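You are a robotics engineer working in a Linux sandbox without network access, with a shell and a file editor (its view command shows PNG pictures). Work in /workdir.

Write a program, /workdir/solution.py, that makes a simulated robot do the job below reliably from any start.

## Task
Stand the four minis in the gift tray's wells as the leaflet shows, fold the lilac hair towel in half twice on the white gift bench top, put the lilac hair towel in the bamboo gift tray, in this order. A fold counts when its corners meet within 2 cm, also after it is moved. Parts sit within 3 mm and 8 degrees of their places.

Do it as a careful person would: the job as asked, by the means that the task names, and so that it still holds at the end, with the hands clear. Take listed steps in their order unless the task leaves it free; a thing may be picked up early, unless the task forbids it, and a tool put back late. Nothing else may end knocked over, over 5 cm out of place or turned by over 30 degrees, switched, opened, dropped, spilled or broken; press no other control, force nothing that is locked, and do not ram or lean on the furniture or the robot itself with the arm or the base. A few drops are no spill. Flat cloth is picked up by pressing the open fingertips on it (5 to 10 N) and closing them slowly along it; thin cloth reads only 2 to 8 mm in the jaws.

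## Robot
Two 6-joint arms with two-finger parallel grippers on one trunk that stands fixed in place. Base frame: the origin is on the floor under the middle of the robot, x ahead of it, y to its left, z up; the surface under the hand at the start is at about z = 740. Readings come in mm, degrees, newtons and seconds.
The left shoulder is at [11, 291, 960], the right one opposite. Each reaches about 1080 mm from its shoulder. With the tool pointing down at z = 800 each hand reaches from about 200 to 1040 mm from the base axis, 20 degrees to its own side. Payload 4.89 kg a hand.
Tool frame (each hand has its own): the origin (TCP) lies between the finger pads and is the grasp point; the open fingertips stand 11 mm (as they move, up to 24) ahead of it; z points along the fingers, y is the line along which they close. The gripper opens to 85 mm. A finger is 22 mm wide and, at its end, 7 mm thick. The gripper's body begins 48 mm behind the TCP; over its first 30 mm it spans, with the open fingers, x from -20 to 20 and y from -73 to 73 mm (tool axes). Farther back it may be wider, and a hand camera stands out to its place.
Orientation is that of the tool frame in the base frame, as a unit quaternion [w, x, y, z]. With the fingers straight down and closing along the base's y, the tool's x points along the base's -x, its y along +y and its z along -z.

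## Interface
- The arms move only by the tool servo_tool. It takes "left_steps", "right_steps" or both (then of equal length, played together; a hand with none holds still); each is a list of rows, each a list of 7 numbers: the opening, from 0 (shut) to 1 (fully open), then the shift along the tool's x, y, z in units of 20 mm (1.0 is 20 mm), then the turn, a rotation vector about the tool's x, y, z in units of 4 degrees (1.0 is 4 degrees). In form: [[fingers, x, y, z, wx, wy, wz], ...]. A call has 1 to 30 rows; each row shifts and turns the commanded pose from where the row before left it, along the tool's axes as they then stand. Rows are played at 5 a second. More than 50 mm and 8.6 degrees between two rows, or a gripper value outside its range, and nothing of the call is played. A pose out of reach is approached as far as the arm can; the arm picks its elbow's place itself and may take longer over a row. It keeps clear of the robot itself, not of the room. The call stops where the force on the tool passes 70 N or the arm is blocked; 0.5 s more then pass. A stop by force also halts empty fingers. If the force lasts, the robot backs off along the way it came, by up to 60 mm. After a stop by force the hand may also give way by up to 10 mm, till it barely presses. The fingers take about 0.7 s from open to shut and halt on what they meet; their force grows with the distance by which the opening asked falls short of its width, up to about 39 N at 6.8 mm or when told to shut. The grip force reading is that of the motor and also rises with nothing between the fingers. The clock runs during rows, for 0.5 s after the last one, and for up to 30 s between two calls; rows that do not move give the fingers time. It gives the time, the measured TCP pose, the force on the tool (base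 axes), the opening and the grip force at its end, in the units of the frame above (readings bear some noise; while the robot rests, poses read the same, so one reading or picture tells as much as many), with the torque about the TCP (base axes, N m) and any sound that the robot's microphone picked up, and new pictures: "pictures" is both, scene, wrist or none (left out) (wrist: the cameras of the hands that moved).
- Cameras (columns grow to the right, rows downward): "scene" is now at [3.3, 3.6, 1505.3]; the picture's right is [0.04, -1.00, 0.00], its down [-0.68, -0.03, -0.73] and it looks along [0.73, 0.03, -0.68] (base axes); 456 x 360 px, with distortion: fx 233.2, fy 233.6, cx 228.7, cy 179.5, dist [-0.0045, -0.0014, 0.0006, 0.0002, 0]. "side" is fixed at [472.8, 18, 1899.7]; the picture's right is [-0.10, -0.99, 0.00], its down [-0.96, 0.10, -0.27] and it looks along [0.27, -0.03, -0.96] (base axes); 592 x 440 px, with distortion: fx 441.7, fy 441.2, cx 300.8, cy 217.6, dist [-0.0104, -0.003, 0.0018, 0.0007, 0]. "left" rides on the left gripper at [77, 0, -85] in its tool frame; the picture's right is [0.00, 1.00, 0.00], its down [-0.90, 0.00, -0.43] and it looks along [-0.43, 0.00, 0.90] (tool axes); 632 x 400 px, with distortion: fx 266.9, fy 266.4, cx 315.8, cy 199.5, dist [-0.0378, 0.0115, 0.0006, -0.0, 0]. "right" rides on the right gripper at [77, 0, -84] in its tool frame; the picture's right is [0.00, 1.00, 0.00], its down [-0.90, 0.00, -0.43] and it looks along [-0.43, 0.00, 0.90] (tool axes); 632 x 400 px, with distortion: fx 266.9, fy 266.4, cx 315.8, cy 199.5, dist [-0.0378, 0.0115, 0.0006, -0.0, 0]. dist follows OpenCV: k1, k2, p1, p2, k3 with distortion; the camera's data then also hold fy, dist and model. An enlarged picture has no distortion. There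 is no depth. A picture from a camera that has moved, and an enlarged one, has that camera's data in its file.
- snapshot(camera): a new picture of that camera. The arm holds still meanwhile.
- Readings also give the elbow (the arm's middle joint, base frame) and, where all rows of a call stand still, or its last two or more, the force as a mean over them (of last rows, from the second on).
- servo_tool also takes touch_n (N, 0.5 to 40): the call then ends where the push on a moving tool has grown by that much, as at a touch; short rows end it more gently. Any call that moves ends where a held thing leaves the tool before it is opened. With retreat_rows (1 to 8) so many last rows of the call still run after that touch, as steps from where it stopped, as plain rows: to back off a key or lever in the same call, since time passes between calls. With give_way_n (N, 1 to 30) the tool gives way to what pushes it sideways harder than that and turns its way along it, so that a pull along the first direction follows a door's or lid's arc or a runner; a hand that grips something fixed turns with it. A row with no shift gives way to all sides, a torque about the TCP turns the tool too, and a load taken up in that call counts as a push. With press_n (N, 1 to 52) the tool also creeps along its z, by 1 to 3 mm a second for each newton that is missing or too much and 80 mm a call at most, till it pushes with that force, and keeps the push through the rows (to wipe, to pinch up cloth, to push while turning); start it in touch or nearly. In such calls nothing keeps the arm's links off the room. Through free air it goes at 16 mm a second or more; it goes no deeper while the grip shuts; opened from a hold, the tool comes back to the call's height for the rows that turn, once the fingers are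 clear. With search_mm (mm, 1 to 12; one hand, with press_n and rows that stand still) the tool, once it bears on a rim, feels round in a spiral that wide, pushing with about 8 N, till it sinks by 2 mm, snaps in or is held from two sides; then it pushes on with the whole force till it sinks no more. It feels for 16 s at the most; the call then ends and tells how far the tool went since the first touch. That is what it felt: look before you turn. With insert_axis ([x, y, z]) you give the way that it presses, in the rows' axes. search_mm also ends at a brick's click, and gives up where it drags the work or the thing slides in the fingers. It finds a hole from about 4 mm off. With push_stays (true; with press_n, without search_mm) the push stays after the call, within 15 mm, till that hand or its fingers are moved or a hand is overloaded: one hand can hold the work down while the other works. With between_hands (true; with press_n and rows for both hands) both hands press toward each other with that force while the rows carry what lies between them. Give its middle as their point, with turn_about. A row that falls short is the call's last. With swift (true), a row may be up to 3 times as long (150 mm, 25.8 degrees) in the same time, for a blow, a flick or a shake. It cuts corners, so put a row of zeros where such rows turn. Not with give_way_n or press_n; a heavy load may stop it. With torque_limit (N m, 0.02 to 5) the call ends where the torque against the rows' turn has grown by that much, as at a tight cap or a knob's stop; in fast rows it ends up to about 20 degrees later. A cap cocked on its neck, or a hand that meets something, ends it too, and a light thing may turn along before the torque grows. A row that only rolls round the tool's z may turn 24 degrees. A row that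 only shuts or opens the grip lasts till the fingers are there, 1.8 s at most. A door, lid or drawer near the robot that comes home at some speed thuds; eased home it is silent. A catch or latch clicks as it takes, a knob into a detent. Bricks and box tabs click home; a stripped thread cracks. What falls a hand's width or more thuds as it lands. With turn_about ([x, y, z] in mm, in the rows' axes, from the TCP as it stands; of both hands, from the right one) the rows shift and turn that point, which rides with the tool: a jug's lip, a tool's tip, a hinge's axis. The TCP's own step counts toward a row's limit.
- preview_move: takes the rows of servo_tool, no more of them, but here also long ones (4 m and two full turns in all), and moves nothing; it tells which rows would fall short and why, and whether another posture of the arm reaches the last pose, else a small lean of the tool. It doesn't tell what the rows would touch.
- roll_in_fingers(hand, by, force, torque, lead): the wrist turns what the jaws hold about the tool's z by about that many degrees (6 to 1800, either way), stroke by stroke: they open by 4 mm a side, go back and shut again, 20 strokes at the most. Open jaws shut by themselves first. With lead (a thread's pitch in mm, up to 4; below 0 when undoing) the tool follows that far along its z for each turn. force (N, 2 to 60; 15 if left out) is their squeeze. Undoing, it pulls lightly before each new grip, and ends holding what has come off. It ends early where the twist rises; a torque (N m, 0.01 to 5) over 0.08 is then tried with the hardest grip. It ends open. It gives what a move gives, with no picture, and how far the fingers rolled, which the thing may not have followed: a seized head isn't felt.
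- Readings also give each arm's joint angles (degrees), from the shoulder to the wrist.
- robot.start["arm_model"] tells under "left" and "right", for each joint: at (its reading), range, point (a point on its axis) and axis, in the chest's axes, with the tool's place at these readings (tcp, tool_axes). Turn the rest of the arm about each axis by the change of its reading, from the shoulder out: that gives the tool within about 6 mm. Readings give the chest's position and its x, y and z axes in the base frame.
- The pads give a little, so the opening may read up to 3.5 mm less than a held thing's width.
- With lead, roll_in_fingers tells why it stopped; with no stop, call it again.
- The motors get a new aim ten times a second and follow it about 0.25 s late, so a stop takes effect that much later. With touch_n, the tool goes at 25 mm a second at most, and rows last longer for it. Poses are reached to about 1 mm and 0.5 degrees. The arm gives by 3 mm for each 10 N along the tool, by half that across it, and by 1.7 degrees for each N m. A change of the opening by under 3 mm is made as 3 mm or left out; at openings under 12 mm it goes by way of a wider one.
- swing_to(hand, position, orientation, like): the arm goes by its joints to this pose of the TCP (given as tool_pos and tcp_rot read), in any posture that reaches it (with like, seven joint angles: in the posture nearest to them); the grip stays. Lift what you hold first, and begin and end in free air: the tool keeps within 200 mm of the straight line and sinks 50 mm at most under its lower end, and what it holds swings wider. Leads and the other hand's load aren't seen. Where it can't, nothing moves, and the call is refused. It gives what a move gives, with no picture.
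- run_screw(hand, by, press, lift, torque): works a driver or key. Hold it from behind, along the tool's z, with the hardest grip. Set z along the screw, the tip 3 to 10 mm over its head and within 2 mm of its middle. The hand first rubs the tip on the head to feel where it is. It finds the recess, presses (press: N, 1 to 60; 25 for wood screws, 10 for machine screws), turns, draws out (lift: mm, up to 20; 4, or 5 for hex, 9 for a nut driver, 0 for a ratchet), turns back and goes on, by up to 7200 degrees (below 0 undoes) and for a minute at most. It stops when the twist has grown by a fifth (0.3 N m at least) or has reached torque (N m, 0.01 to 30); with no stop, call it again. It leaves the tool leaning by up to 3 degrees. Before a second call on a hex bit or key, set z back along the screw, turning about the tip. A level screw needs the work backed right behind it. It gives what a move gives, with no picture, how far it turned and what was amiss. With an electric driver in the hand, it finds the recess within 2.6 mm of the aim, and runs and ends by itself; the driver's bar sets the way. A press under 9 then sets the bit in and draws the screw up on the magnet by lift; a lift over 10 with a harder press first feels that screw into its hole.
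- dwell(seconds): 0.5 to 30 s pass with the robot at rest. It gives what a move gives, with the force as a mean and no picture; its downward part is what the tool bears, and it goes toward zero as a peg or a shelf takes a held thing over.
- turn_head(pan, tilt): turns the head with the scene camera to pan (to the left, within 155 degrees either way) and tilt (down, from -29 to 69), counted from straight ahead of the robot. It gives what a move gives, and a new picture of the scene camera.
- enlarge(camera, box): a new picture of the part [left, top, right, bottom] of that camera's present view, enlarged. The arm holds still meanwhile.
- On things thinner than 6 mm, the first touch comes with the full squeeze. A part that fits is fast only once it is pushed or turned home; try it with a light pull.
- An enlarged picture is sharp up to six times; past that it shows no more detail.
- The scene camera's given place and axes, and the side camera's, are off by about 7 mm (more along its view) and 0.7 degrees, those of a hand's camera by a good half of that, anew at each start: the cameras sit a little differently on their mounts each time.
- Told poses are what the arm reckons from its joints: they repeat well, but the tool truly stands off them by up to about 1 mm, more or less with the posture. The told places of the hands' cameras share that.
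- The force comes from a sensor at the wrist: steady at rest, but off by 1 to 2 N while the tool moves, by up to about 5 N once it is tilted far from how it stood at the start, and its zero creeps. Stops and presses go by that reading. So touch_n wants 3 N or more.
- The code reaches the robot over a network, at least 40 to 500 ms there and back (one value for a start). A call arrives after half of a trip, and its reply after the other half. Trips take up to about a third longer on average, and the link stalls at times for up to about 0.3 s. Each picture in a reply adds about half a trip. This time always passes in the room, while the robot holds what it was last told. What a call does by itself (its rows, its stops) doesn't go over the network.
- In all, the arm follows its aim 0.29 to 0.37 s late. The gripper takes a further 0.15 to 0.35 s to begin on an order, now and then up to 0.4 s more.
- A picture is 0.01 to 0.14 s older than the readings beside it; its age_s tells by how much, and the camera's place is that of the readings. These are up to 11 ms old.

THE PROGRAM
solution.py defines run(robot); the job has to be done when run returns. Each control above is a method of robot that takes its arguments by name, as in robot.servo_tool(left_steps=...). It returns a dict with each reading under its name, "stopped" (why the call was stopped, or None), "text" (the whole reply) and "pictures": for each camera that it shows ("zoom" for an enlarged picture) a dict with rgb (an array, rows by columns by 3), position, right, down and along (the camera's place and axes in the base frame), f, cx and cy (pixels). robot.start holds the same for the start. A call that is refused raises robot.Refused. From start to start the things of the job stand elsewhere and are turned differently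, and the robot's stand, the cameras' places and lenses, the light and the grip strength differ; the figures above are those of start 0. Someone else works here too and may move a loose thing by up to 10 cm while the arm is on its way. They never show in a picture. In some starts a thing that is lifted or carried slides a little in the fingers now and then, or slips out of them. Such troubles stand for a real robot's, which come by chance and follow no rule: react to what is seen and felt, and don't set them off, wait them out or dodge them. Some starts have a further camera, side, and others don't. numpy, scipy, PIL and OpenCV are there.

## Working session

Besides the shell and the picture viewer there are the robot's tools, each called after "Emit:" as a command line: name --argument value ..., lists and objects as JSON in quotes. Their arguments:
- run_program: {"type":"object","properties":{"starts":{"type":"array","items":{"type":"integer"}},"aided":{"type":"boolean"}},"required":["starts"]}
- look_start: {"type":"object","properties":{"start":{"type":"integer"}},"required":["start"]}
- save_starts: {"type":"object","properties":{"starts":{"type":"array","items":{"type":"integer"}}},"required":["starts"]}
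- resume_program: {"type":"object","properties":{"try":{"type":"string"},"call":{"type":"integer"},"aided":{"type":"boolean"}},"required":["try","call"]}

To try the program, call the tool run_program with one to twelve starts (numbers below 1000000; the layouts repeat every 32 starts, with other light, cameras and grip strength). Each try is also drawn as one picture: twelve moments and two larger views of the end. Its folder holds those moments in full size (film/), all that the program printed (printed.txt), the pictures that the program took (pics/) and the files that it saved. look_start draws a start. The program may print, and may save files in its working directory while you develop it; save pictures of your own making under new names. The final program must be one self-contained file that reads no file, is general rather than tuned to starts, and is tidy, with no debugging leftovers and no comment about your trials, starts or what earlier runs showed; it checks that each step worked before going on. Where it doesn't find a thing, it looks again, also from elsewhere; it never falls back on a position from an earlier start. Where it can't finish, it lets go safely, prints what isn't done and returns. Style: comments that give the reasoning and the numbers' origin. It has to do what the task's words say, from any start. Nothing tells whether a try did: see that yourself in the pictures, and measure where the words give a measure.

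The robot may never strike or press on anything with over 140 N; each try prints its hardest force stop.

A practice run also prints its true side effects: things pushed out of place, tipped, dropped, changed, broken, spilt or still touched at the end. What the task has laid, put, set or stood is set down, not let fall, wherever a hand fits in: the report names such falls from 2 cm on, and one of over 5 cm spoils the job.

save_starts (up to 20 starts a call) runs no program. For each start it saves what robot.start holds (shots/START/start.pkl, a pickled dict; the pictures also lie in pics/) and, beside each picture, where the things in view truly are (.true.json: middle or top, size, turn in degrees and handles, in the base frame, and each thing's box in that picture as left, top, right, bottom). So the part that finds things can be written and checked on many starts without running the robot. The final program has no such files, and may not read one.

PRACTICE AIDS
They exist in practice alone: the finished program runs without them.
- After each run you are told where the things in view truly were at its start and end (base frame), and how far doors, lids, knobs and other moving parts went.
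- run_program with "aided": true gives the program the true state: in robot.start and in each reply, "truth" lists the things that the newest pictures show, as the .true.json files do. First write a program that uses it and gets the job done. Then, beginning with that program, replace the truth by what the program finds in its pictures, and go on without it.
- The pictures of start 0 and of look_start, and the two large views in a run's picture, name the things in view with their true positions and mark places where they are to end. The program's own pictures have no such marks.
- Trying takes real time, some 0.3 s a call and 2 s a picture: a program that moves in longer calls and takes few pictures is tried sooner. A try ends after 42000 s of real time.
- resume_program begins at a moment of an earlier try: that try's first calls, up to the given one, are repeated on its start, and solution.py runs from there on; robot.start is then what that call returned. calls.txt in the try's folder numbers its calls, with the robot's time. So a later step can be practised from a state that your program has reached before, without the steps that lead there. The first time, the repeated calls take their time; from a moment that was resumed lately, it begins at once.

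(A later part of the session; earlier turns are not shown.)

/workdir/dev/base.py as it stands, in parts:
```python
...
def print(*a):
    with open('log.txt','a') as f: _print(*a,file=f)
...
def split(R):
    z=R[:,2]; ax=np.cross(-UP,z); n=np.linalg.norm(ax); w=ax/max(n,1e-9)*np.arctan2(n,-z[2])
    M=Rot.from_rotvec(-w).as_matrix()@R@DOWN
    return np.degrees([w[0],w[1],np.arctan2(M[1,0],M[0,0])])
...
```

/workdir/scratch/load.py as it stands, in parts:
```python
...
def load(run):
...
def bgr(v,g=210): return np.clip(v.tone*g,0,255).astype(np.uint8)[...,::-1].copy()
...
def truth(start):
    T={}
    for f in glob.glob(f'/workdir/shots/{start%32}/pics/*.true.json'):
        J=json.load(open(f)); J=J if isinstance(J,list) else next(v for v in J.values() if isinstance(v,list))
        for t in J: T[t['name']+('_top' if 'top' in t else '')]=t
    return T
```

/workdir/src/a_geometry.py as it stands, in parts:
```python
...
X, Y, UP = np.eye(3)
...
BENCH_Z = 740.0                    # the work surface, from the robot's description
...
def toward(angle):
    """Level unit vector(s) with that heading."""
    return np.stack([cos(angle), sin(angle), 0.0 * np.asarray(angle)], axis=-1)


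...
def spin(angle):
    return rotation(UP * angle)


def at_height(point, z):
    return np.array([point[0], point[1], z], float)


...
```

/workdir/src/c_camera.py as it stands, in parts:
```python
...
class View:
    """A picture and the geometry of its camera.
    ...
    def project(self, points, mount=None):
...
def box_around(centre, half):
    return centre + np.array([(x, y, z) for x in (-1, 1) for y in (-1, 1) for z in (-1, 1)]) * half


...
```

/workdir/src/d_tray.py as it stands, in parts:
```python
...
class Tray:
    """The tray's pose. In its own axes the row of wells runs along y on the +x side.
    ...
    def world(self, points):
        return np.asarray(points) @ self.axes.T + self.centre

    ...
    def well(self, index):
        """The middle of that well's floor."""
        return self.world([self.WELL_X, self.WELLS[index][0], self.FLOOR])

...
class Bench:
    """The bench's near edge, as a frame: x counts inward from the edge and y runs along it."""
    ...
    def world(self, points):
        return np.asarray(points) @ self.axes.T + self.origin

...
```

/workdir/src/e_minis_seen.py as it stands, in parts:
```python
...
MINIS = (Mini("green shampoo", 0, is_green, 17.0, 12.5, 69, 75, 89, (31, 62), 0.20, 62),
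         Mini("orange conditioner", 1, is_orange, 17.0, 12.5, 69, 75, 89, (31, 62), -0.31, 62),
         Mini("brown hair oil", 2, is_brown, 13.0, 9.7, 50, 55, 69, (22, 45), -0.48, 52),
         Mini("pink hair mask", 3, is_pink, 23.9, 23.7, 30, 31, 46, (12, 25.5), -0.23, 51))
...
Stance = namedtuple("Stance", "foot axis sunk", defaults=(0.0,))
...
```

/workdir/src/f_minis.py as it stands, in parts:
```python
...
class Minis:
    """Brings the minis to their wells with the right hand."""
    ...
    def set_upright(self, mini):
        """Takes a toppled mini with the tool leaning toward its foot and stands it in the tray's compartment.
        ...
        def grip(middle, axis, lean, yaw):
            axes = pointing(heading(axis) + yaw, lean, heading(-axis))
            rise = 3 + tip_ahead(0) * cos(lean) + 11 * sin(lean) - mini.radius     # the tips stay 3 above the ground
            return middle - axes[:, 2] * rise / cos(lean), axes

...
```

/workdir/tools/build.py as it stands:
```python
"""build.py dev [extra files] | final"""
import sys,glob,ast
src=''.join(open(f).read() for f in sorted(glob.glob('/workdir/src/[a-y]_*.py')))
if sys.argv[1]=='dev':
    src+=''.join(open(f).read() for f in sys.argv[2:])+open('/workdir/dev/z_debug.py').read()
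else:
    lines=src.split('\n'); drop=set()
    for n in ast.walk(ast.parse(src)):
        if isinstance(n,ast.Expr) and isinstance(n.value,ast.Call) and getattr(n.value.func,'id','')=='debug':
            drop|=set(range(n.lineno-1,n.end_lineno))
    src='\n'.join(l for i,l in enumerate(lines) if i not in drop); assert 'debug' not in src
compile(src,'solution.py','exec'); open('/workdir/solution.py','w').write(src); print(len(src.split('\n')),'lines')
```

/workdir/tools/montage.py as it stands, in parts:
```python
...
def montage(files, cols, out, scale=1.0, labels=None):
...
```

```bash
cd /workdir && cat src/f_minis.py
```

```text
# ---------------------------------------------------------------------------------------------
# Standing the minis in their wells
# ---------------------------------------------------------------------------------------------

HOVER_Z = BENCH_Z + 135            # open fingertips clear the tallest mini by 3 cm


def gripper_points(point, axes, opening):
    """Points on the fingers, the hand camera's housing, and the gripper's body up to the wrist."""
    sections = finger_sections(opening)
    sections = np.vstack([np.linspace(a, b, 4) for a, b in zip(sections, sections[1:])])
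    own = [(x * half, side * y, z) for z, half, *ys in sections for x in (-1, 0, 1) for y in ys for side in (-1, 1)]
    camera = box_around(np.array([77, 0, -95]), [25, 25, 25])
    body = [toward(np.arange(0, 360, 45.0)) * 45 - UP * z for z in np.linspace(90, TOOL_LENGTH + 50, 8)]
    return point + np.vstack([own, camera, *body]) @ axes.T


class Minis:
    """Brings the minis to their wells with the right hand."""

    def __init__(self, arms, eyes, site):
        self.arms, self.eyes, self.site = arms, eyes, site
        self.seen = {}             # each mini's stance when it was last in sight
        self.holding = None        # the mini in the fingers,
        self.held = None           # and its stance in tool axes

    def stand(self, mini):
        """Looks and acts in turns, till the mini is seen seated with its label the right way."""
        self.search(mini)
        for _ in range(5):
            turn = self.inspect(mini)
            if not is_upright(self.seen[mini]):
                self.set_upright(mini)
            elif not self.is_seated(mini) or turn:
                self.bring(mini, turn)
            else:
                return
        raise Trouble(f"the {mini.name} does not come to stand as it should")

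    def check_all(self):
        """The towel has passed close by the minis, so they get a last look."""
        in_sight = self.scan(self.site.overview())
        for mini in MINIS:
            if mini not in in_sight:
                self.search(mini)
            if not self.is_seated(mini):
                self.stand(mini)
        self.arms.rest("right")

    def is_seated(self, mini):
        stance = self.seen[mini]
        return is_upright(stance) and np.linalg.norm(stance.foot - self.site.tray.well(mini.well)) < 3

    def bodies(self, but=None):
        return [solid for mini, stance in self.seen.items() if mini is not but for solid in solids(mini, stance)]

    def scan(self, view, wanted=None):
        """Notes and returns the minis that the view shows. Only the wanted one is also looked for on its side."""
        tray, found = self.site.tray, []
        places = self.site.bench.world(level_grid(np.arange(0, 560, 4.0), np.arange(-900, 500, 4.0), 0).reshape(-1, 3))
        # The brown bottle comes last, when the other bottles' brown caps can be left out.
        for mini in sorted(MINIS, key=lambda mini: mini.colour is is_brown):
            part = view.without(self.bodies(but=mini)) if mini.colour is is_brown else view
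            stance = find_mini(part, mini, places, tray, [self.seen[mini]] if mini in self.seen else [])
            if stance is None and mini is wanted:
                stance = find_mini(part, mini, places, tray, [], lying=True)
            if stance is not None:
                self.seen[mini] = stance
                found.append(mini)
                debug("seen", mini.name, np.round(stance.foot, 1), "" if is_upright(stance) else stance.axis, level=2 - (mini is wanted))
        return found

    def may_be_drawing(self, stance):
        """The leaflet's drawings can pass for a mini that lies, or for one that stands behind the tray."""
        return not is_upright(stance) or stance.foot[0] > self.site.tray.centre[0] + Tray.HALF

    def search(self, mini):
        """Finds the mini with the head camera or, failing that, from above with the hand camera.

        What may be a drawing counts only if a view from elsewhere puts it in the same place.
        """
        view, tray, doubtful = self.site.overview(), self.site.tray, []
        stations = [(-60, -230), (-60, 0), (-160, -380), (0, -380), (-100, 250)]      # from the tray's middle
        while True:
            if mini in self.scan(view, mini):
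                stance = self.seen[mini]
                if not self.may_be_drawing(stance):
                    return
                if any(apart(stance.foot, other.foot) < 10 and stance.axis @ other.axis > 0.95 for other in doubtful):
                    return
                if not doubtful:
                    x, y, _ = stance.foot - tray.centre
                    stations.insert(0, (min(x - 80, 0), y))
                doubtful.append(stance)
            if not stations:
                raise Trouble(f"the {mini.name} is not in sight")
            view = self.eyes.look_down(tray.centre + [*stations.pop(0), 230], 0)

    def hover(self, mini, yaw, lean=0.0):
        """A view from right above the mini, which gives its place within a millimetre; None if it has gone."""
        point = at_height(middle_of(mini, self.seen[mini]), HOVER_Z)
        view = self.eyes.look_down(point, yaw, lean)
        over_tray = apart(point, self.site.tray.centre) < 1.1 * Tray.HALF
        tray_stands = not over_tray or self.site.track_tray(view.without(self.bodies()))
        in_sight = tray_stands and mini in self.scan(view, mini)
        if in_sight and apart(point, middle_of(mini, self.seen[mini])) < 15:
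            return view
        if not in_sight or self.may_be_drawing(self.seen[mini]):
            self.search(mini)
        return None

    def inspect(self, mini):
        """Measures the mini's stance, and returns the turn that brings its label the right way.

        Only the label's two ends tell its heading, so the hand looks from side after side till it
        has seen one. It leans to see more of the label. On a seated mini the ends face across the
        row, and the one toward the tray's compartment is not hidden by the wall.
        """
        foot, votes = self.seen[mini].foot, np.zeros(360)
        first = self.site.tray.yaw if self.site.tray.at_well(foot) else -45
        label, doubt = 0.0, 180.0
        for wish in (first, first + 90, first - 60, first + 45):
            point = at_height(middle_of(mini, self.seen[mini]), HOVER_Z)
            yaws = [yaw for yaw in range(-180, 180, 15) if self.room_for(mini, point, pointing(yaw, 30, yaw)) > 4]
            view = self.hover(mini, max(yaws, key=lambda yaw: cos(yaw - wish), default=0), 30)
            if not is_upright(self.seen[mini]):
                return 0.0
            if apart(foot, self.seen[mini].foot) > 12:
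                foot, votes = self.seen[mini].foot, np.zeros(360)
            if view is not None:
                votes += label_votes(view.without(self.bodies(but=mini)), mini, self.seen[mini])
            label, doubt = label_heading(votes)
            debug("label", label, doubt)
            if doubt < 3:
                break
        if doubt > 30:
            raise Trouble(f"the label of the {mini.name} cannot be made out")
        turn = wrap(self.site.tray.yaw + LABEL_YAW - label)
        return 0.0 if self.is_seated(mini) and abs(turn) < 3 + doubt else turn

    def clearance(self, mini, points):
        """The least level gap between these points and the things around the mini, unless they pass above."""
        tray, bench = self.site.tray, self.site.bench

        def gap(level, top):
            return np.maximum(level, 10 * (points[:, 2] - top - 1)).min()

        outside = np.abs(tray.local(points)[:, :2]).max(axis=1) - Tray.HALF
        gaps = [gap(np.maximum(outside, tray.depth_in_bay(points)), BENCH_Z + Tray.RIM)]
        # The leaflet stands somewhere behind the tray and the minis, and leans back by about 27 degrees.
        back = bench.local(np.vstack([tray.corners(10), self.seen[mini].foot + X * (mini.radius + 20)]))[:, 0].max()
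        gaps.append((back + 0.5 * (points[:, 2] - BENCH_Z) - bench.local(points)[:, 0]).min())
        for other, stance in self.seen.items():
            discs = [(z, other.radius) for z in np.linspace(0, other.neck, 4)] + [(other.height, other.cap_radius)]
            for z, radius in discs if other is not mini else ():
                centre = stance.foot + stance.axis * z
                gaps.append(gap(np.hypot(*(points - centre).T[:2]) - radius,
                                centre[2] + radius * np.hypot(*stance.axis[:2])))
        return min(gaps)

    def room_for(self, mini, point, axes):
        """The clearance of the opened gripper round a mini; more than 12 is as good as 12."""
        if not (reachable("right", point, axes) and reachable("right", point + UP * 50, axes)):
            return -np.inf
        return min(12, self.clearance(mini, gripper_points(point, axes, 2 * mini.radius + 14)))

    def plan_grip(self, mini, turn):
        """Tool axes to take the mini with and to put it down with.

        Where there is no room for the whole turn, the rest is left for a new grip in the well.
        """
        pick, put = (foot + UP * mini.hold for foot in (self.seen[mini].foot, self.site.tray.well(mini.well)))
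        outward_heading = heading(pick - SHOULDER["right"])
        for shortfall in np.arange(0, 181, 30) * np.copysign(1, turn):
            for lean in (0, 8, 16, 24):
                choices = []
                for yaw in range(-180, 180, 10):
                    axes = pointing(yaw, lean, outward_heading)
                    turned = spin(turn - shortfall) @ axes
                    room = min(self.room_for(mini, pick, axes), self.room_for(mini, put, turned))
                    if room > 4:
                        choices.append((room - (yaw ** 2 + wrap(yaw + turn - shortfall) ** 2) / 1e4, axes, turned))
                if choices:
                    debug("plan", turn, shortfall, lean, len(choices))
                    return max(choices, key=lambda choice: choice[0])[1:]
        raise Trouble(f"there is no room for the fingers round the {mini.name}")

    def take(self, mini, point, axes):
        """Comes down on the mini and grips it."""
        above = at_height(point, HOVER_Z)
        self.arms.move({"right": [Aim(above, within_reach("right", above, axes), 2 * mini.radius + 14),
                                  Aim(point + UP * 50, axes)]})
        if self.arms.move({"right": [Aim(point, axes)]}, step=5, touch_n=6):
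            raise Trouble(f"the fingers met something on the way to the {mini.name}")
        # The minis are rigid and smooth. Asking for 9 less than the width gives the full grip.
        self.arms.grip(["right"], 2 * mini.radius + np.array([4, -3, -9, -9]))
        point, axes = self.arms.point("right"), self.arms.axes("right")
        centred = np.array([1, 0, 1])      # the pads centre the mini along their own line
        self.holding = mini
        self.held = Stance((self.seen[mini].foot - point) @ axes * centred, unit(self.seen[mini].axis @ axes * centred))
        self.note_held()

    def is_gripped(self):
        return -5 < self.arms.width("right") - 2 * self.holding.radius < 4

    def note_held(self):
        """Checks that the mini is still in the fingers, and notes where that puts it."""
        if not self.is_gripped():
            raise Trouble(f"the {self.holding.name} is not in the fingers")
        point, axes = self.arms.point("right"), self.arms.axes("right")
        self.seen[self.holding] = Stance(point + axes @ self.held.foot, axes @ self.held.axis)

    def lowest_way(self, mini, start, goal):
        """Points for the foot: round the other minis, or over them if need be.

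        It clears the rim by the pads' length, so that a mini that sags in the fingers does not catch on it.
        """
        start, goal = (at_height(point, BENCH_Z + Tray.RIM + 22) for point in (start, goal))
        detours = sorted(goal + 80 * toward(np.arange(0, 360, 30.0)), key=lambda point: apart(point, start))
        for via in ((start + goal) / 2, *detours):
            track = np.vstack([np.linspace(start, via, 40), np.linspace(via, goal, 40)])
            if self.clearance(mini, track) > mini.radius + 22:      # the fingers need 16 of these
                return start, via, goal
        return start + UP * 58, goal + UP * 58, goal

    def bring(self, mini, turn):
        """Takes the mini to its well, turning it on the way. Returns early if things are not as planned."""
        take_axes, put_axes = self.plan_grip(mini, turn)
        planned = self.seen[mini].foot
        # A last look, turned as for the grip: the camera's remaining error is then the same as at the well.
        view = self.hover(mini, lean_and_yaw("right", planned, take_axes)[2])
        foot = self.seen[mini].foot
        if view is None or np.linalg.norm(foot - planned) > 6:
            return
        self.take(mini, foot + UP * mini.hold, take_axes)
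        if self.is_seated(mini):
            # Lifted off the well's floor, it turns without taking the tray along.
            self.carry([(foot + UP * 3, take_axes), (foot + UP * 3, put_axes)])
        else:
            before, body = self.eyes.look("right"), np.vstack(solids(mini, self.seen[mini]))
            first, *others = self.lowest_way(mini, foot, self.site.tray.well(mini.well))
            self.carry([(first, take_axes), *((point, put_axes) for point in others)])
            view = self.eyes.look("right")
            if slide_between(before, view, body) > 2.5:     # about 1 mm, which the foot's bevel forgives
                raise Trouble(f"the {mini.name} has slid in the fingers")
            if not self.site.track_tray(view.without(self.bodies())):
                raise Trouble("the tray is not where it was")
            mouth = self.site.tray.well(mini.well) + UP * Tray.WELL_DEPTH
            self.carry([(mouth + UP * 14, put_axes)])
            self.arms.settle("right", mouth + UP * 5 - put_axes @ self.held.foot, put_axes)
        self.lower_into_well(mini)
        self.release()

    def carry(self, stations):
        """Takes the held mini's foot through these (point, tool axes)."""
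        poses = [(foot - axes @ self.held.foot, axes) for foot, axes in stations]
        self.arms.move({"right": [Aim(point, within_reach("right", point, axes)) for point, axes in poses]}, step=25)
        self.note_held()

    def lower(self, floor):
        """Lowers the held mini till it bears on something. Returns how far above `floor` its foot is then."""
        drop = self.seen[self.holding].foot[2] - floor + 2
        # Rows of 1.6 mm keep the push near 12 N at the touch, although a stop comes 0.3 s late.
        self.arms.move({"right": [Aim(self.arms.point("right") - UP * drop)]}, step=1.6, touch_n=4)
        self.note_held()
        debug("lowered", self.seen[self.holding].foot - self.site.tray.well(self.holding.well), self.arms.readings["right_contact_force"])
        return self.seen[self.holding].foot[2] - floor

    def lower_into_well(self, mini):
        """A well is 18 deep. A mini that bears before half of that is on the rim, so the hand feels for the well."""
        floor = self.site.tray.well(mini.well)[2]
        if self.lower(floor) > 9:
            self.arms.grip(["right"], [self.arms.opening["right"]] * 5, press_n=8, search_mm=4,
                           insert_axis=(-UP @ self.arms.axes("right")).tolist())
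            debug("searched", self.arms.readings["stopped"], self.arms.readings.get("the right tool went since the first touch"))
            self.note_held()
            if self.lower(floor) > 9:
                raise Trouble(f"the {mini.name} does not go into its well")

    def release(self):
        width, self.holding = 2 * self.holding.radius, None
        self.arms.grip(["right"], [width + 4, width + 14])
        self.arms.rise("right", HOVER_Z)

    def let_go(self):
        """Stands a mini that is still in the fingers in the tray's empty compartment."""
        if self.holding and self.is_gripped():
            foot, axes = self.seen[self.holding].foot, self.arms.axes("right")
            place = self.site.tray.world([Tray.BAY_X, 0, Tray.FLOOR])
            self.carry([(point, axes) for point in self.lowest_way(self.holding, foot, place)])
            self.lower(BENCH_Z - 15)
            self.release()
        self.holding = None

    def set_upright(self, mini):
        """Takes a toppled mini with the tool leaning toward its foot and stands it in the tray's compartment.

        Where there is no room to lean, it is first laid there, turned so that there is.
        """
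        def grip(middle, axis, lean, yaw):
            axes = pointing(heading(axis) + yaw, lean, heading(-axis))
            rise = 3 + tip_ahead(0) * cos(lean) + 11 * sin(lean) - mini.radius     # the tips stay 3 above the ground
            return middle - axes[:, 2] * rise / cos(lean), axes

        if self.hover(mini, 0) is None or is_upright(self.seen[mini]):
            return
        stance, place = self.seen[mini], self.site.tray.world([Tray.BAY_X, 0, Tray.FLOOR])
        middle = middle_of(mini, stance)
        for lean, yaw in ((60, 0), (0, 0), (0, 180)):
            pick, take_axes = grip(middle, stance.axis, lean, yaw)
            for turn in sorted(range(-180, 180, 15), key=abs):
                swing = spin(turn) @ rotation(np.cross(stance.axis, UP) * (90 if lean else 0))
                axis, goal = swing @ stance.axis, place + UP * (mini.height / 2 if lean else mini.radius)
                poses = [(pick, take_axes), (goal + swing @ (pick - middle), swing @ take_axes)]
                if not lean:
                    poses.append(grip(goal, axis, 60, 0))
                if min(self.room_for(mini, *pose) for pose in poses) > 4:
                    debug("set upright", lean, yaw, turn)
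                    self.take(mini, pick, take_axes)
                    foot, put_axes = goal - axis * mini.height / 2, poses[1][1]
                    self.carry([(stance.foot + UP * 130, take_axes), (foot + UP * 130, put_axes),
                                (foot + UP * 10, put_axes)])
                    self.lower(foot[2] - 5)
                    self.release()
                    return
        raise Trouble(f"there is no room for the fingers round the toppled {mini.name}")
```

```bash
cd /workdir && ls runs/026_start4194; grep -n "touch_n" runs/026_start4194/calls.txt | cut -c1-400 | sed -n 5,14p; sed -n 118,128p runs/026_start4194/calls.txt | cut -c1-300; cat > scratch/t31.py <<'E'
exec(open('/workdir/scratch/load.py').read())
V=load('026_start4194')
montage([bgr(V[p]) for p in (39,41,46,51)],2,'/workdir/scratch/m.png',1)
for p in (41,42,46,47): print(p,V[p].camera,V[p].arms.readings['right_tool_pos'],V[p].arms.readings['right_contact_force'])
E
python3 scratch/t31.py; cat src/b_arms.py
```

```text
calls.txt
film
film.png
log.txt
meta.pkl
pics
printed.txt
solution.py
118 272.2 s snapshot
119 276.9 s servo_tool
120 277.2 s snapshot
121 281.6 s servo_tool
122 281.9 s snapshot
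123 287.3 s servo_tool
124 290.5 s servo_tool
125 292.2 s servo_tool
126 296.7 s servo_tool
127 297.0 s snapshot
128 297.9 s enlarge
41 right [912.9, -321.9, 875.2] [-0.3, 1.0, 0.6]
42 scene [440.4, -620.3, 1000.8] [-0.5, 1.0, 0.4]
46 right [912.0, -322.6, 875.8] [0.6, -0.5, 0.6]
47 scene [441.3, -620.0, 1001.2] [0.2, 1.0, -0.3]


# ---------------------------------------------------------------------------------------------
# Arms
# ---------------------------------------------------------------------------------------------

HANDS = ("left", "right")
SIDE = {"left": 1, "right": -1}
OPEN = 85.0
FINGERS_DOWN = np.diag([-1.0, 1.0, -1.0])

# From the robot's arm model: where each arm turns, its sideways and wrist offsets, and the tool's length.
SHOULDER = {hand: np.array([60.0, 420.0 * SIDE[hand], 960.0]) for hand in HANDS}
ARM_OFFSET, WRIST_OFFSET, TOOL_LENGTH = 134.0, 100.0, 242.0
STRETCH_LIMIT = 800.0              # the two long links make 817; this leaves the elbow a little bent
ROLL_LIMIT = 165.0                 # the last joint ends at 175

# Rest places that leave the head camera a free view of the bench.
REST = {"left": np.array([480.0, 560.0, 980.0]), "right": np.array([440.0, -620.0, 1000.0])}

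# A tool pose with the opening to ask for; None keeps what is there.
Aim = namedtuple("Aim", "point axes opening", defaults=(None, None))


def pointing(yaw, lean=0.0, lean_heading=0.0):
    """Tool axes: fingers down, turned by `yaw`, then swung by `lean` to point toward `lean_heading`."""
    return rotation(toward(lean_heading - 90) * lean) @ spin(yaw) @ FINGERS_DOWN


def tip_ahead(opening):
    """How far the fingertips stand ahead of the TCP: 24 shut, 22 half open, 11 open."""
    return 24 - 13 * (opening / OPEN) ** 2.5


def arm_heading(hand, point, axes):
    wrist = point - TOOL_LENGTH * axes[:, 2] - SHOULDER[hand]
    return heading(wrist) + SIDE[hand] * np.degrees(np.arcsin(min(1, ARM_OFFSET / np.hypot(*wrist[:2]))))


def lean_and_yaw(hand, point, axes):
    """The tool's lean (a level rotation vector) and its yaw, counted within the wrist's own range.

    Moves interpolate these three numbers, so they never turn through the wrist's end stop.
    """
    hinge = np.cross(-UP, axes[:, 2])
    lean = unit(hinge) * np.degrees(np.arctan2(np.linalg.norm(hinge), -axes[2, 2]))
    yaw = heading((rotation(-lean) @ axes @ FINGERS_DOWN)[:, 0])
    ahead = arm_heading(hand, point, axes)
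    return at_height(lean, ahead + wrap(yaw - ahead))


def stretch(hand, point, axes):
    """The distance that the arm's two long links have to span for this tool pose."""
    ahead = toward(arm_heading(hand, point, axes))
    link = unit(np.cross(axes[:, 2], np.cross(UP, ahead)))
    end = point - TOOL_LENGTH * axes[:, 2] - WRIST_OFFSET * link - SHOULDER[hand]
    return np.hypot(end @ ahead, end[2])


def reachable(hand, point, axes):
    roll = lean_and_yaw(hand, point, axes)[2] - arm_heading(hand, point, axes)
    return stretch(hand, point, axes) < STRETCH_LIMIT and abs(roll) < ROLL_LIMIT


def within_reach(hand, point, axes):
    """These tool axes, leaned away from the shoulder as far as it takes to reach the point."""
    hinge = toward(heading(point - SHOULDER[hand]) - 90)
    for lean in range(60):
        leaned = rotation(hinge * lean) @ axes
        if stretch(hand, point, leaned) < STRETCH_LIMIT - 10:
            return leaned
    raise Trouble(f"{np.round(point)} is out of the {hand} arm's reach")


def finger_sections(opening):
    """A finger from its tip back, as (z, half width in x, inner y, outer y) in tool axes.

    The ends are from the robot's description, the steps between from the hand camera's picture.
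    """
    tip, gap = tip_ahead(opening), opening / 2
    return np.array([[tip, 11, gap, gap + 8], [tip - 12, 12, gap, gap + 15], [tip - 38, 13, gap, gap + 19],
                     [tip - 50, 20, gap, gap + 34], [-48, 20, gap, 52 + gap / 2], [-78, 20, 0, 73]])


class Arms:
    """Moves the hands along straight lines between aims and keeps the newest readings."""

    def __init__(self, robot):
        self.robot = robot
        self.readings = dict(robot.start)
        self.opening = {hand: min(OPEN, self.width(hand)) for hand in HANDS}

    def call(self, control, **arguments):
        try:
            reply = getattr(self.robot, control)(**arguments)
        except self.robot.Refused as refusal:
            raise Trouble(f"{control} was refused: {refusal}") from refusal
        self.readings.update(reply)
        return reply

    def point(self, hand):
        return np.array(self.readings[hand + "_tool_pos"], float)

    def axes(self, hand):
        return Rotation.from_quat(np.roll(self.readings[hand + "_tcp_rot"], -1)).as_matrix()

    def yaw(self, hand):
        return lean_and_yaw(hand, self.point(hand), self.axes(hand))[2]

    def width(self, hand):
        return self.readings[hand + "_width"]

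    def move(self, ways, step=45.0, turn=8.0, **options):
        """Takes each hand through its list of aims, all in step, by `step` and `turn` a row at most.

        Returns whether a touch (`touch_n`) ended the move; any other stop raises Trouble.
        """
        paths = {hand: [Aim(self.point(hand), self.axes(hand), self.opening[hand])] for hand in ways}
        for aims in zip(*ways.values()):
            legs = {}
            for hand, aim in zip(ways, aims):
                last = paths[hand][-1]
                axes = last.axes if aim.axes is None else aim.axes
                begin = np.r_[last.point, lean_and_yaw(hand, last.point, last.axes)]
                change = np.r_[aim.point, lean_and_yaw(hand, aim.point, axes)] - begin
                legs[hand] = begin, change, last.opening if aim.opening is None else aim.opening
            count = 1 + int(max(max(np.linalg.norm(change[:3]) / step, np.linalg.norm(change[3:]) / turn)
                                for _, change, _ in legs.values()))
            for hand, (begin, change, opening) in legs.items():
                for pose in begin + change * np.linspace(0, 1, count + 1)[1:, None]:
                    axes = rotation(pose[3:] * LEVEL) @ pointing(pose[5])
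                    paths[hand].append(Aim(pose[:3], axes, opening))
        for first in range(1, len(next(iter(paths.values()))), 30):     # a call takes 30 rows
            if self.play({hand: path[first:first + 30] for hand, path in paths.items()}, options):
                return True
        return False

    def play(self, paths, options):
        steps = {}
        for hand, path in paths.items():
            point, axes = self.point(hand), self.axes(hand)
            rows = steps[hand + "_steps"] = []
            for aim in path:
                turned = np.degrees(Rotation.from_matrix(axes.T @ aim.axes).as_rotvec())
                rows.append(np.r_[aim.opening / OPEN, (aim.point - point) @ axes / 20, turned / 4].tolist())
                point, axes = aim.point, aim.axes
            self.opening[hand] = path[-1].opening
        stopped = self.call("servo_tool", **steps, **options)["stopped"]
        if stopped and "touch_n" in options and "left the tool" not in stopped:
            return True
        if stopped:
            raise Trouble(stopped)
        for hand, path in paths.items():
            # A row out of reach ends the call without a stop, so the pose itself is checked.
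            if np.linalg.norm(self.point(hand) - path[-1].point) > (20 if "press_n" in options else 8):
                debug(self.readings["text"])
                raise Trouble(f"the {hand} hand fell short of {np.round(path[-1].point)}")
        return False

    def grip(self, hands, openings, **options):
        """Plays these openings, one a row, with the hands standing still."""
        rows = [[opening / OPEN, 0, 0, 0, 0, 0, 0] for opening in openings]
        self.opening.update({hand: openings[-1] for hand in hands})
        self.call("servo_tool", **{hand + "_steps": rows for hand in hands}, **options)

    def settle(self, hand, point, axes):
        """One move lands within about a millimetre; repeating it takes out most of the rest."""
        for _ in range(4):
            self.move({hand: [Aim(point, axes)]}, step=15)
            debug("settle", np.round(self.point(hand) - point, 2))
            if apart(self.point(hand), point) < 0.4:
                break

    def rise(self, hand, z):
        """Straight up to that height, leaning where the arm's reach calls for it."""
        if self.point(hand)[2] < z - 2:
            points = np.linspace(self.point(hand), at_height(self.point(hand), z), 4)[1:]
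            self.move({hand: [Aim(p, within_reach(hand, p, self.axes(hand))) for p in points]})

    def rest(self, *hands):
        for hand in hands:
            self.rise(hand, BENCH_Z + 150)
        if any(np.linalg.norm(self.point(hand) - REST[hand]) > 5 for hand in hands):
            self.move({hand: [Aim(REST[hand], pointing(0))] for hand in hands})
```

View /workdir/scratch/m.png

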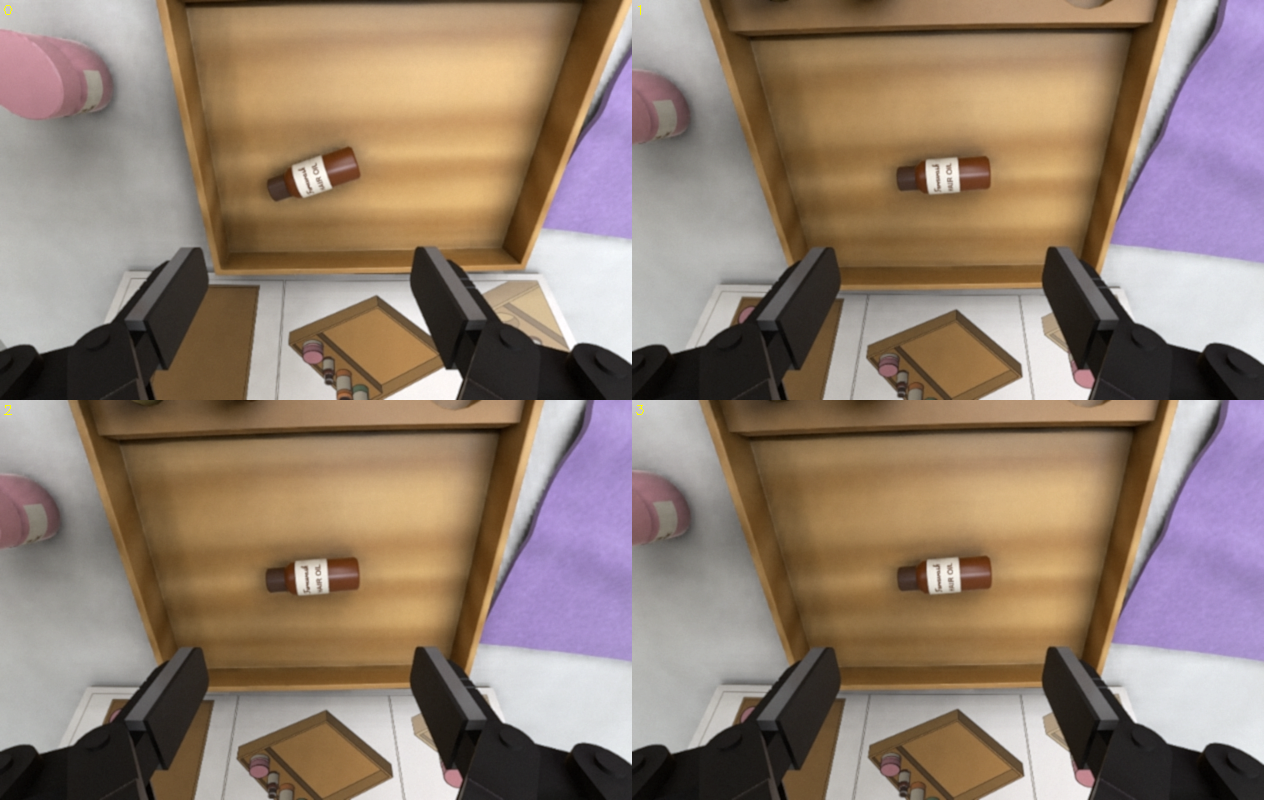

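```bash
cd /workdir && cat > solution.py <<'E'
def run(robot):
    print(robot.start["text"])
    robot.enlarge(camera="scene", box=[250, 90, 370, 190])
    robot.snapshot(camera="right")
E
```

```text
(no output)
```

Emit:
resume_program --try "026_start4194" --call 124

```text
start 4194: the program ran to its end; ended at 291 s after 2 calls; force stops 0; side effects: gift tray is still touched; picture: runs/027_start4194/film.png
truly, at the start (base frame, mm): bamboo gift tray middle [880.0, -323.0, 756.0], turned -179.0 degrees; green mini shampoo bottle middle [825.0, -618.0, 784.0], turned 72.0 degrees; orange mini conditioner bottle middle [753.0, -571.0, 784.0], turned -126.0 degrees; brown mini hair oil bottle middle [934.0, -572.0, 774.0], turned 178.0 degrees; pink mini hair mask jar middle [859.0, -541.0, 763.0], turned 100.0 degrees; lilac hair towel middle [880.0, 70.0, 743.0], its own corners [[698.0, -118.0, 743.0], [985.0, -171.0, 743.0], [1065.0, 260.0, 743.0], [771.0, 312.0, 745.0]], 99% lying open; white gift bench top top [960.0, -100.0, 740.0], turned -90.0 degrees; bamboo gift tray top [912.0, -323.0, 746.0], turned -179.0 degrees
truly, at the end (base frame, mm): bamboo gift tray middle [880.0, -323.0, 756.0], turned -179.0 degrees; green mini shampoo bottle middle [784.0, -418.0, 790.0], turned -179.0 degrees; orange mini conditioner bottle middle [783.0, -357.0, 790.0], turned -180.0 degrees; brown mini hair oil bottle middle [913.0, -322.0, 759.0], turned -176.0 degrees; pink mini hair mask jar middle [859.0, -541.0, 763.0], turned 100.0 degrees; lilac hair towel middle [880.0, 70.0, 743.0], its own corners [[698.0, -118.0, 743.0], [985.0, -171.0, 743.0], [1065.0, 260.0, 743.0], [771.0, 312.0, 745.0]], 99% lying open; white gift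 bench top top [960.0, -100.0, 740.0], turned -90.0 degrees; bamboo gift tray top [912.0, -323.0, 746.0], turned -179.0 degrees; gift set leaflet middle [1134.0, -350.0, 873.0], turned -91.0 degrees
t: 290.5
left_tool_pos: [480.2, 559.5, 980.6]
left_tcp_rot: [0.0, 0.0, 1.0, 0.0]
left_contact_force: [-0.6, 0.7, 0.0]
left_ft_torque: [-0.1, -0.07, -0.03]
left_width: 85.1
left_finger_force: 0.1
left_joint angles: [-36.0, -4.8, 0.0, 119.1, 114.3, 90.0, -36.1]
left_elbow: [34.8, 393.0, 1384.1]
right_tool_pos: [914.5, -342.4, 770.6]
right_tcp_rot: [-0.364, 0.593, 0.632, 0.342]
right_contact_force: [1.9, 1.8, 1.5]
right_ft_torque: [-0.29, 0.25, 0.25]
right_width: 40.3
right_finger_force: 0.1
right_joint angles: [-17.4, 75.2, 0.0, 33.3, 76.6, 36.1, 52.4]
right_elbow: [454.1, -536.0, 1069.0]
right joints allow a turn about the tool's z of: [120.0, -220.0]
chest position: [0.2, 0.0, 960.0]
chest axes: [[1.0, 0.0, 0.0], [0.0, 1.0, 0.0], [0.0, 0.0, 1.0]]
head pan, tilt: [-1.7, 42.5]
stopped in row 10 (right hand): the force on the tool changed by as much as was asked; the commanded pose now lies on the row's line, as far along as the tool got
```

```bash
cd /workdir && python3 tools/build.py dev; ls runs/027_start4194/pics | tail -4; python3 - <<'E'
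import cv2,glob,sys
sys.path.insert(0,'/workdir/tools'); from montage import montage
F=sorted(glob.glob('/workdir/runs/027_start4194/pics/*.png'))[-2:]
montage([cv2.imread(f) for f in F],2,'/workdir/scratch/m.png',1.3)
E
```

```text
1731 lines
157_zoom.json
157_zoom.png
158_right.json
158_right.png
```

View /workdir/scratch/m.png

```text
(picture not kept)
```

```bash
cd /workdir && cat > scratch/t32.py <<'E'
exec(open('/workdir/scratch/load.py').read())
V=load('026_start4194')
J=json.load(open('/workdir/runs/027_start4194/pics/157_zoom.json')); print(J)
im=cv2.imread('/workdir/runs/027_start4194/pics/157_zoom.png')
M=pickle.load(open('/workdir/runs/026_start4194/meta.pkl','rb')); m=M[46]
print({k:v for k,v in M[47]['picture'].items() if k!='rgb'})
v=View(dict(J,rgb=im[...,::-1]),m['mount'],m['white'])
P=np.array([914.5,-342.4,770.6]); A=Rotation.from_quat(np.roll([-0.364,0.593,0.632,0.342],-1)).as_matrix(); print(A)
k=4; big=cv2.resize(np.clip((im/255.)**0.6*280,0,255).astype(np.uint8),None,fx=k,fy=k,interpolation=cv2.INTER_CUBIC)
for x in (-45,-60,-75):
  for z in (-70,-90,-110,-130):
    p=(v.project(P+A@[x,0,z])+.5)*k; cv2.circle(big,tuple(p.astype(int).tolist()),2,(0,255,255),-1)
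cv2.imwrite('/workdir/scratch/m.png',big[160*k:340*k,100*k:320*k])
E
python3 scratch/t32.py
```

```text
{'position': [3.3, -2.6, 1507.2], 'right': [-0.0299, -0.9996, 0.0], 'down': [-0.6747, 0.0202, -0.7378], 'along': [0.7375, -0.0221, -0.675], 'f': 828.0, 'cx': -64.7, 'cy': 321.8, 'age_s': 0.092}
{'position': array([   3.3,   -2.7, 1507.2]), 'right': array([-0.03, -1.  ,  0.  ]), 'down': array([-0.67,  0.02, -0.74]), 'along': array([ 0.74, -0.02, -0.68]), 'f': 753.4, 'cx': -69.6, 'cy': 207.9, 'age_s': 0.087}
[[-0.03  1.   -0.05]
 [ 0.5   0.06  0.86]
 [ 0.87  0.   -0.5 ]]
```

View /workdir/scratch/m.png

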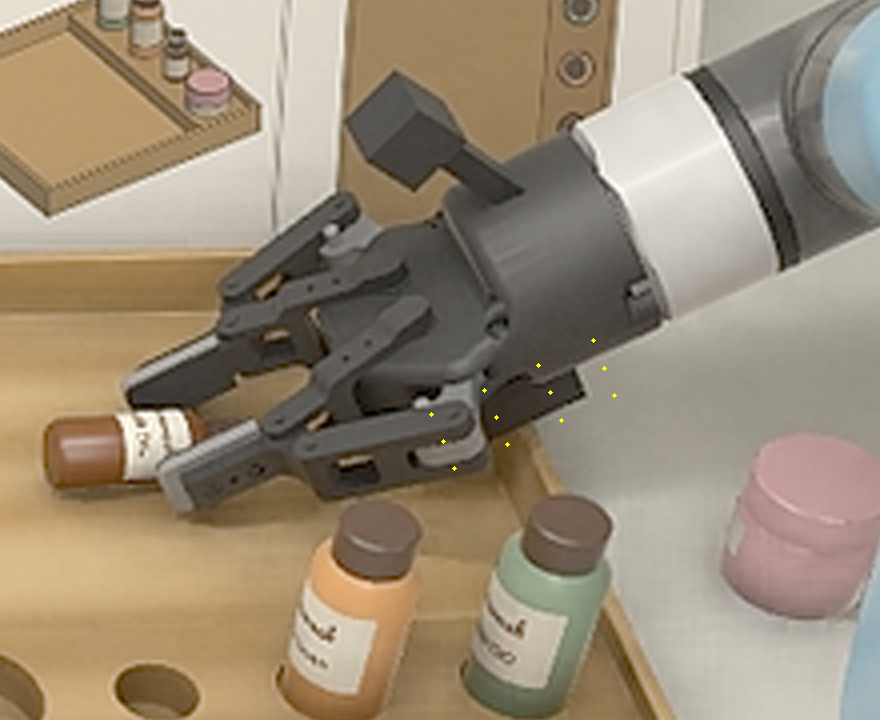

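```bash
cd /workdir && cp src/f_minis.py scratch/f_minis_before.py && cat > scratch/t33.py <<'E'
exec(open('/workdir/scratch/load.py').read())
import collections
rng=np.random.default_rng(0); res=collections.Counter()
class Stop(Exception): pass
last=[None]
def debug(*a,**k):
    if a[0]=='set upright': last[0]=a[1:]; raise Stop
for s in range(0,20,2):
    T=truth(s); t=T['bamboo gift tray']; tray=Tray(*t['middle'][:2],t.get('turn',t.get('turn_deg',t.get('turned'))))
    b=[v for k,v in T.items() if 'bench' in k][0]
    site=type('S',(),dict(tray=tray,bench=Bench(b['top'][0]-310,0)))
    for i,mini in enumerate(MINIS):
        for where in ('bay','bench'):
            M=Minis(None,None,site); M.hover=lambda *a:1
            for j,o in enumerate(MINIS):
                own=[v for k,v in T.items() if k.startswith(o.name.split()[0]+' mini')][0]['middle']
                M.seen[o]=Stance(tray.well(o.well) if j<i else at_height(np.array(own,float),BENCH_Z),UP)
            ax=toward(rng.uniform(0,360))
            mid=(tray.world([Tray.BAY_X+rng.uniform(-40,40),rng.uniform(-70,70),Tray.FLOOR]) if where=='bay' else M.seen[mini].foot)+UP*mini.radius
            seq=[]
            for n in range(3):
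                M.seen[mini]=Stance(mid-ax*mini.height/2,ax)
                try: M.set_upright(mini)
                except Stop:
                    seq.append(last[0][0])
                    if last[0][0]: break
                    ax=spin(last[0][2])@ax; mid=tray.world([Tray.BAY_X,0,Tray.FLOOR])+UP*mini.radius
                except Trouble: seq.append('none'); break
            res[mini.name,str(seq)]+=1
for k in sorted(res): print(k,res[k])
E
python3 -c "
exec(open('/workdir/scratch/load.py').read()); T=truth(0); print(list(T)); print(T['bamboo gift tray'])"; time python3 scratch/t33.py
```

```text
['bamboo gift tray', 'green mini shampoo bottle', 'orange mini conditioner bottle', 'brown mini hair oil bottle', 'pink mini hair mask jar', 'lilac hair towel', 'white gift bench top_top', 'bamboo gift tray_top']
{'name': 'bamboo gift tray', 'centre': [812.0, -181.0, 756.0], 'size': [270.0, 270.0, 32.0], 'yaw': -92.0, 'tilt': 0, 'foot_top_z': [740.0, 772.0], 'box': [53, 209, 249, 345]}Traceback (most recent call last):
  File "/workdir/scratch/t33.py", line 9, in <module>
    T=truth(s); t=T['bamboo gift tray']; tray=Tray(*t['middle'][:2],t.get('turn',t.get('turn_deg',t.get('turned'))))
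                                                    ~^^^^^^^^^^
KeyError: 'middle'

real	0m0.441s
user	0m0.593s
sys	0m0.044s
```

```bash
cd /workdir && sed -i "s/\['middle'\]/['centre']/g; s/t.get('turn',t.get('turn_deg',t.get('turned')))/t['yaw']/" scratch/t33.py && echo before && python3 scratch/t33.py && python3 - <<'E'
import sys; sys.path.insert(0,'/workdir/tools'); from sub import sub
sub('f_minis.py','''    """Points on the fingers, the hand camera's housing, and the gripper's body up to the wrist."""''','''    """Points on the fingers, the hand camera, the block opposite to it, and the gripper's body up to the wrist."""''')
sub('f_minis.py','''    camera = box_around(np.array([77, 0, -95]), [25, 25, 25])
''','''    camera = box_around(np.array([77, 0, -95]), [25, 25, 25])
    block = [(-55, y, z) for y in (-18, 18) for z in range(-125, -65, 5)]
''')
sub('f_minis.py','np.vstack([own, camera, *body])','np.vstack([own, camera, block, *body])')
sub('f_minis.py','''        for lean, yaw in ((60, 0), (0, 0), (0, 180)):
''','''        for lean, yaw, next_lean in ((50, 0, 0), (60, 0, 0), (0, 0, 50), (0, 180, 50), (0, 0, 60), (0, 180, 60)):
''')
sub('f_minis.py','''                if not lean:
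                    poses.append(grip(goal, axis, 60, 0))''','''                if next_lean:
                    poses.append(grip(goal, axis, next_lean, 0))''')
E
echo after; python3 scratch/t33.py
```

```text
before
('brown hair oil', "['none']") 1
('brown hair oil', '[0, 60]') 11
('brown hair oil', '[60]') 8
('green shampoo', "['none']") 1
('green shampoo', '[0, 60]') 14
('green shampoo', '[60]') 5
('orange conditioner', '[0, 60]') 13
('orange conditioner', '[60]') 7
('pink hair mask', '[0, 60]') 14
('pink hair mask', '[60]') 6
after
('brown hair oil', "['none']") 1
('brown hair oil', '[0, 50]') 9
('brown hair oil', '[50]') 10
('green shampoo', "['none']") 1
('green shampoo', '[0, 50]') 10
('green shampoo', '[50]') 9
('orange conditioner', '[0, 50]') 10
('orange conditioner', '[50]') 10
('pink hair mask', '[0, 50]') 11
('pink hair mask', '[0, 60]') 1
('pink hair mask', '[50]') 8
```

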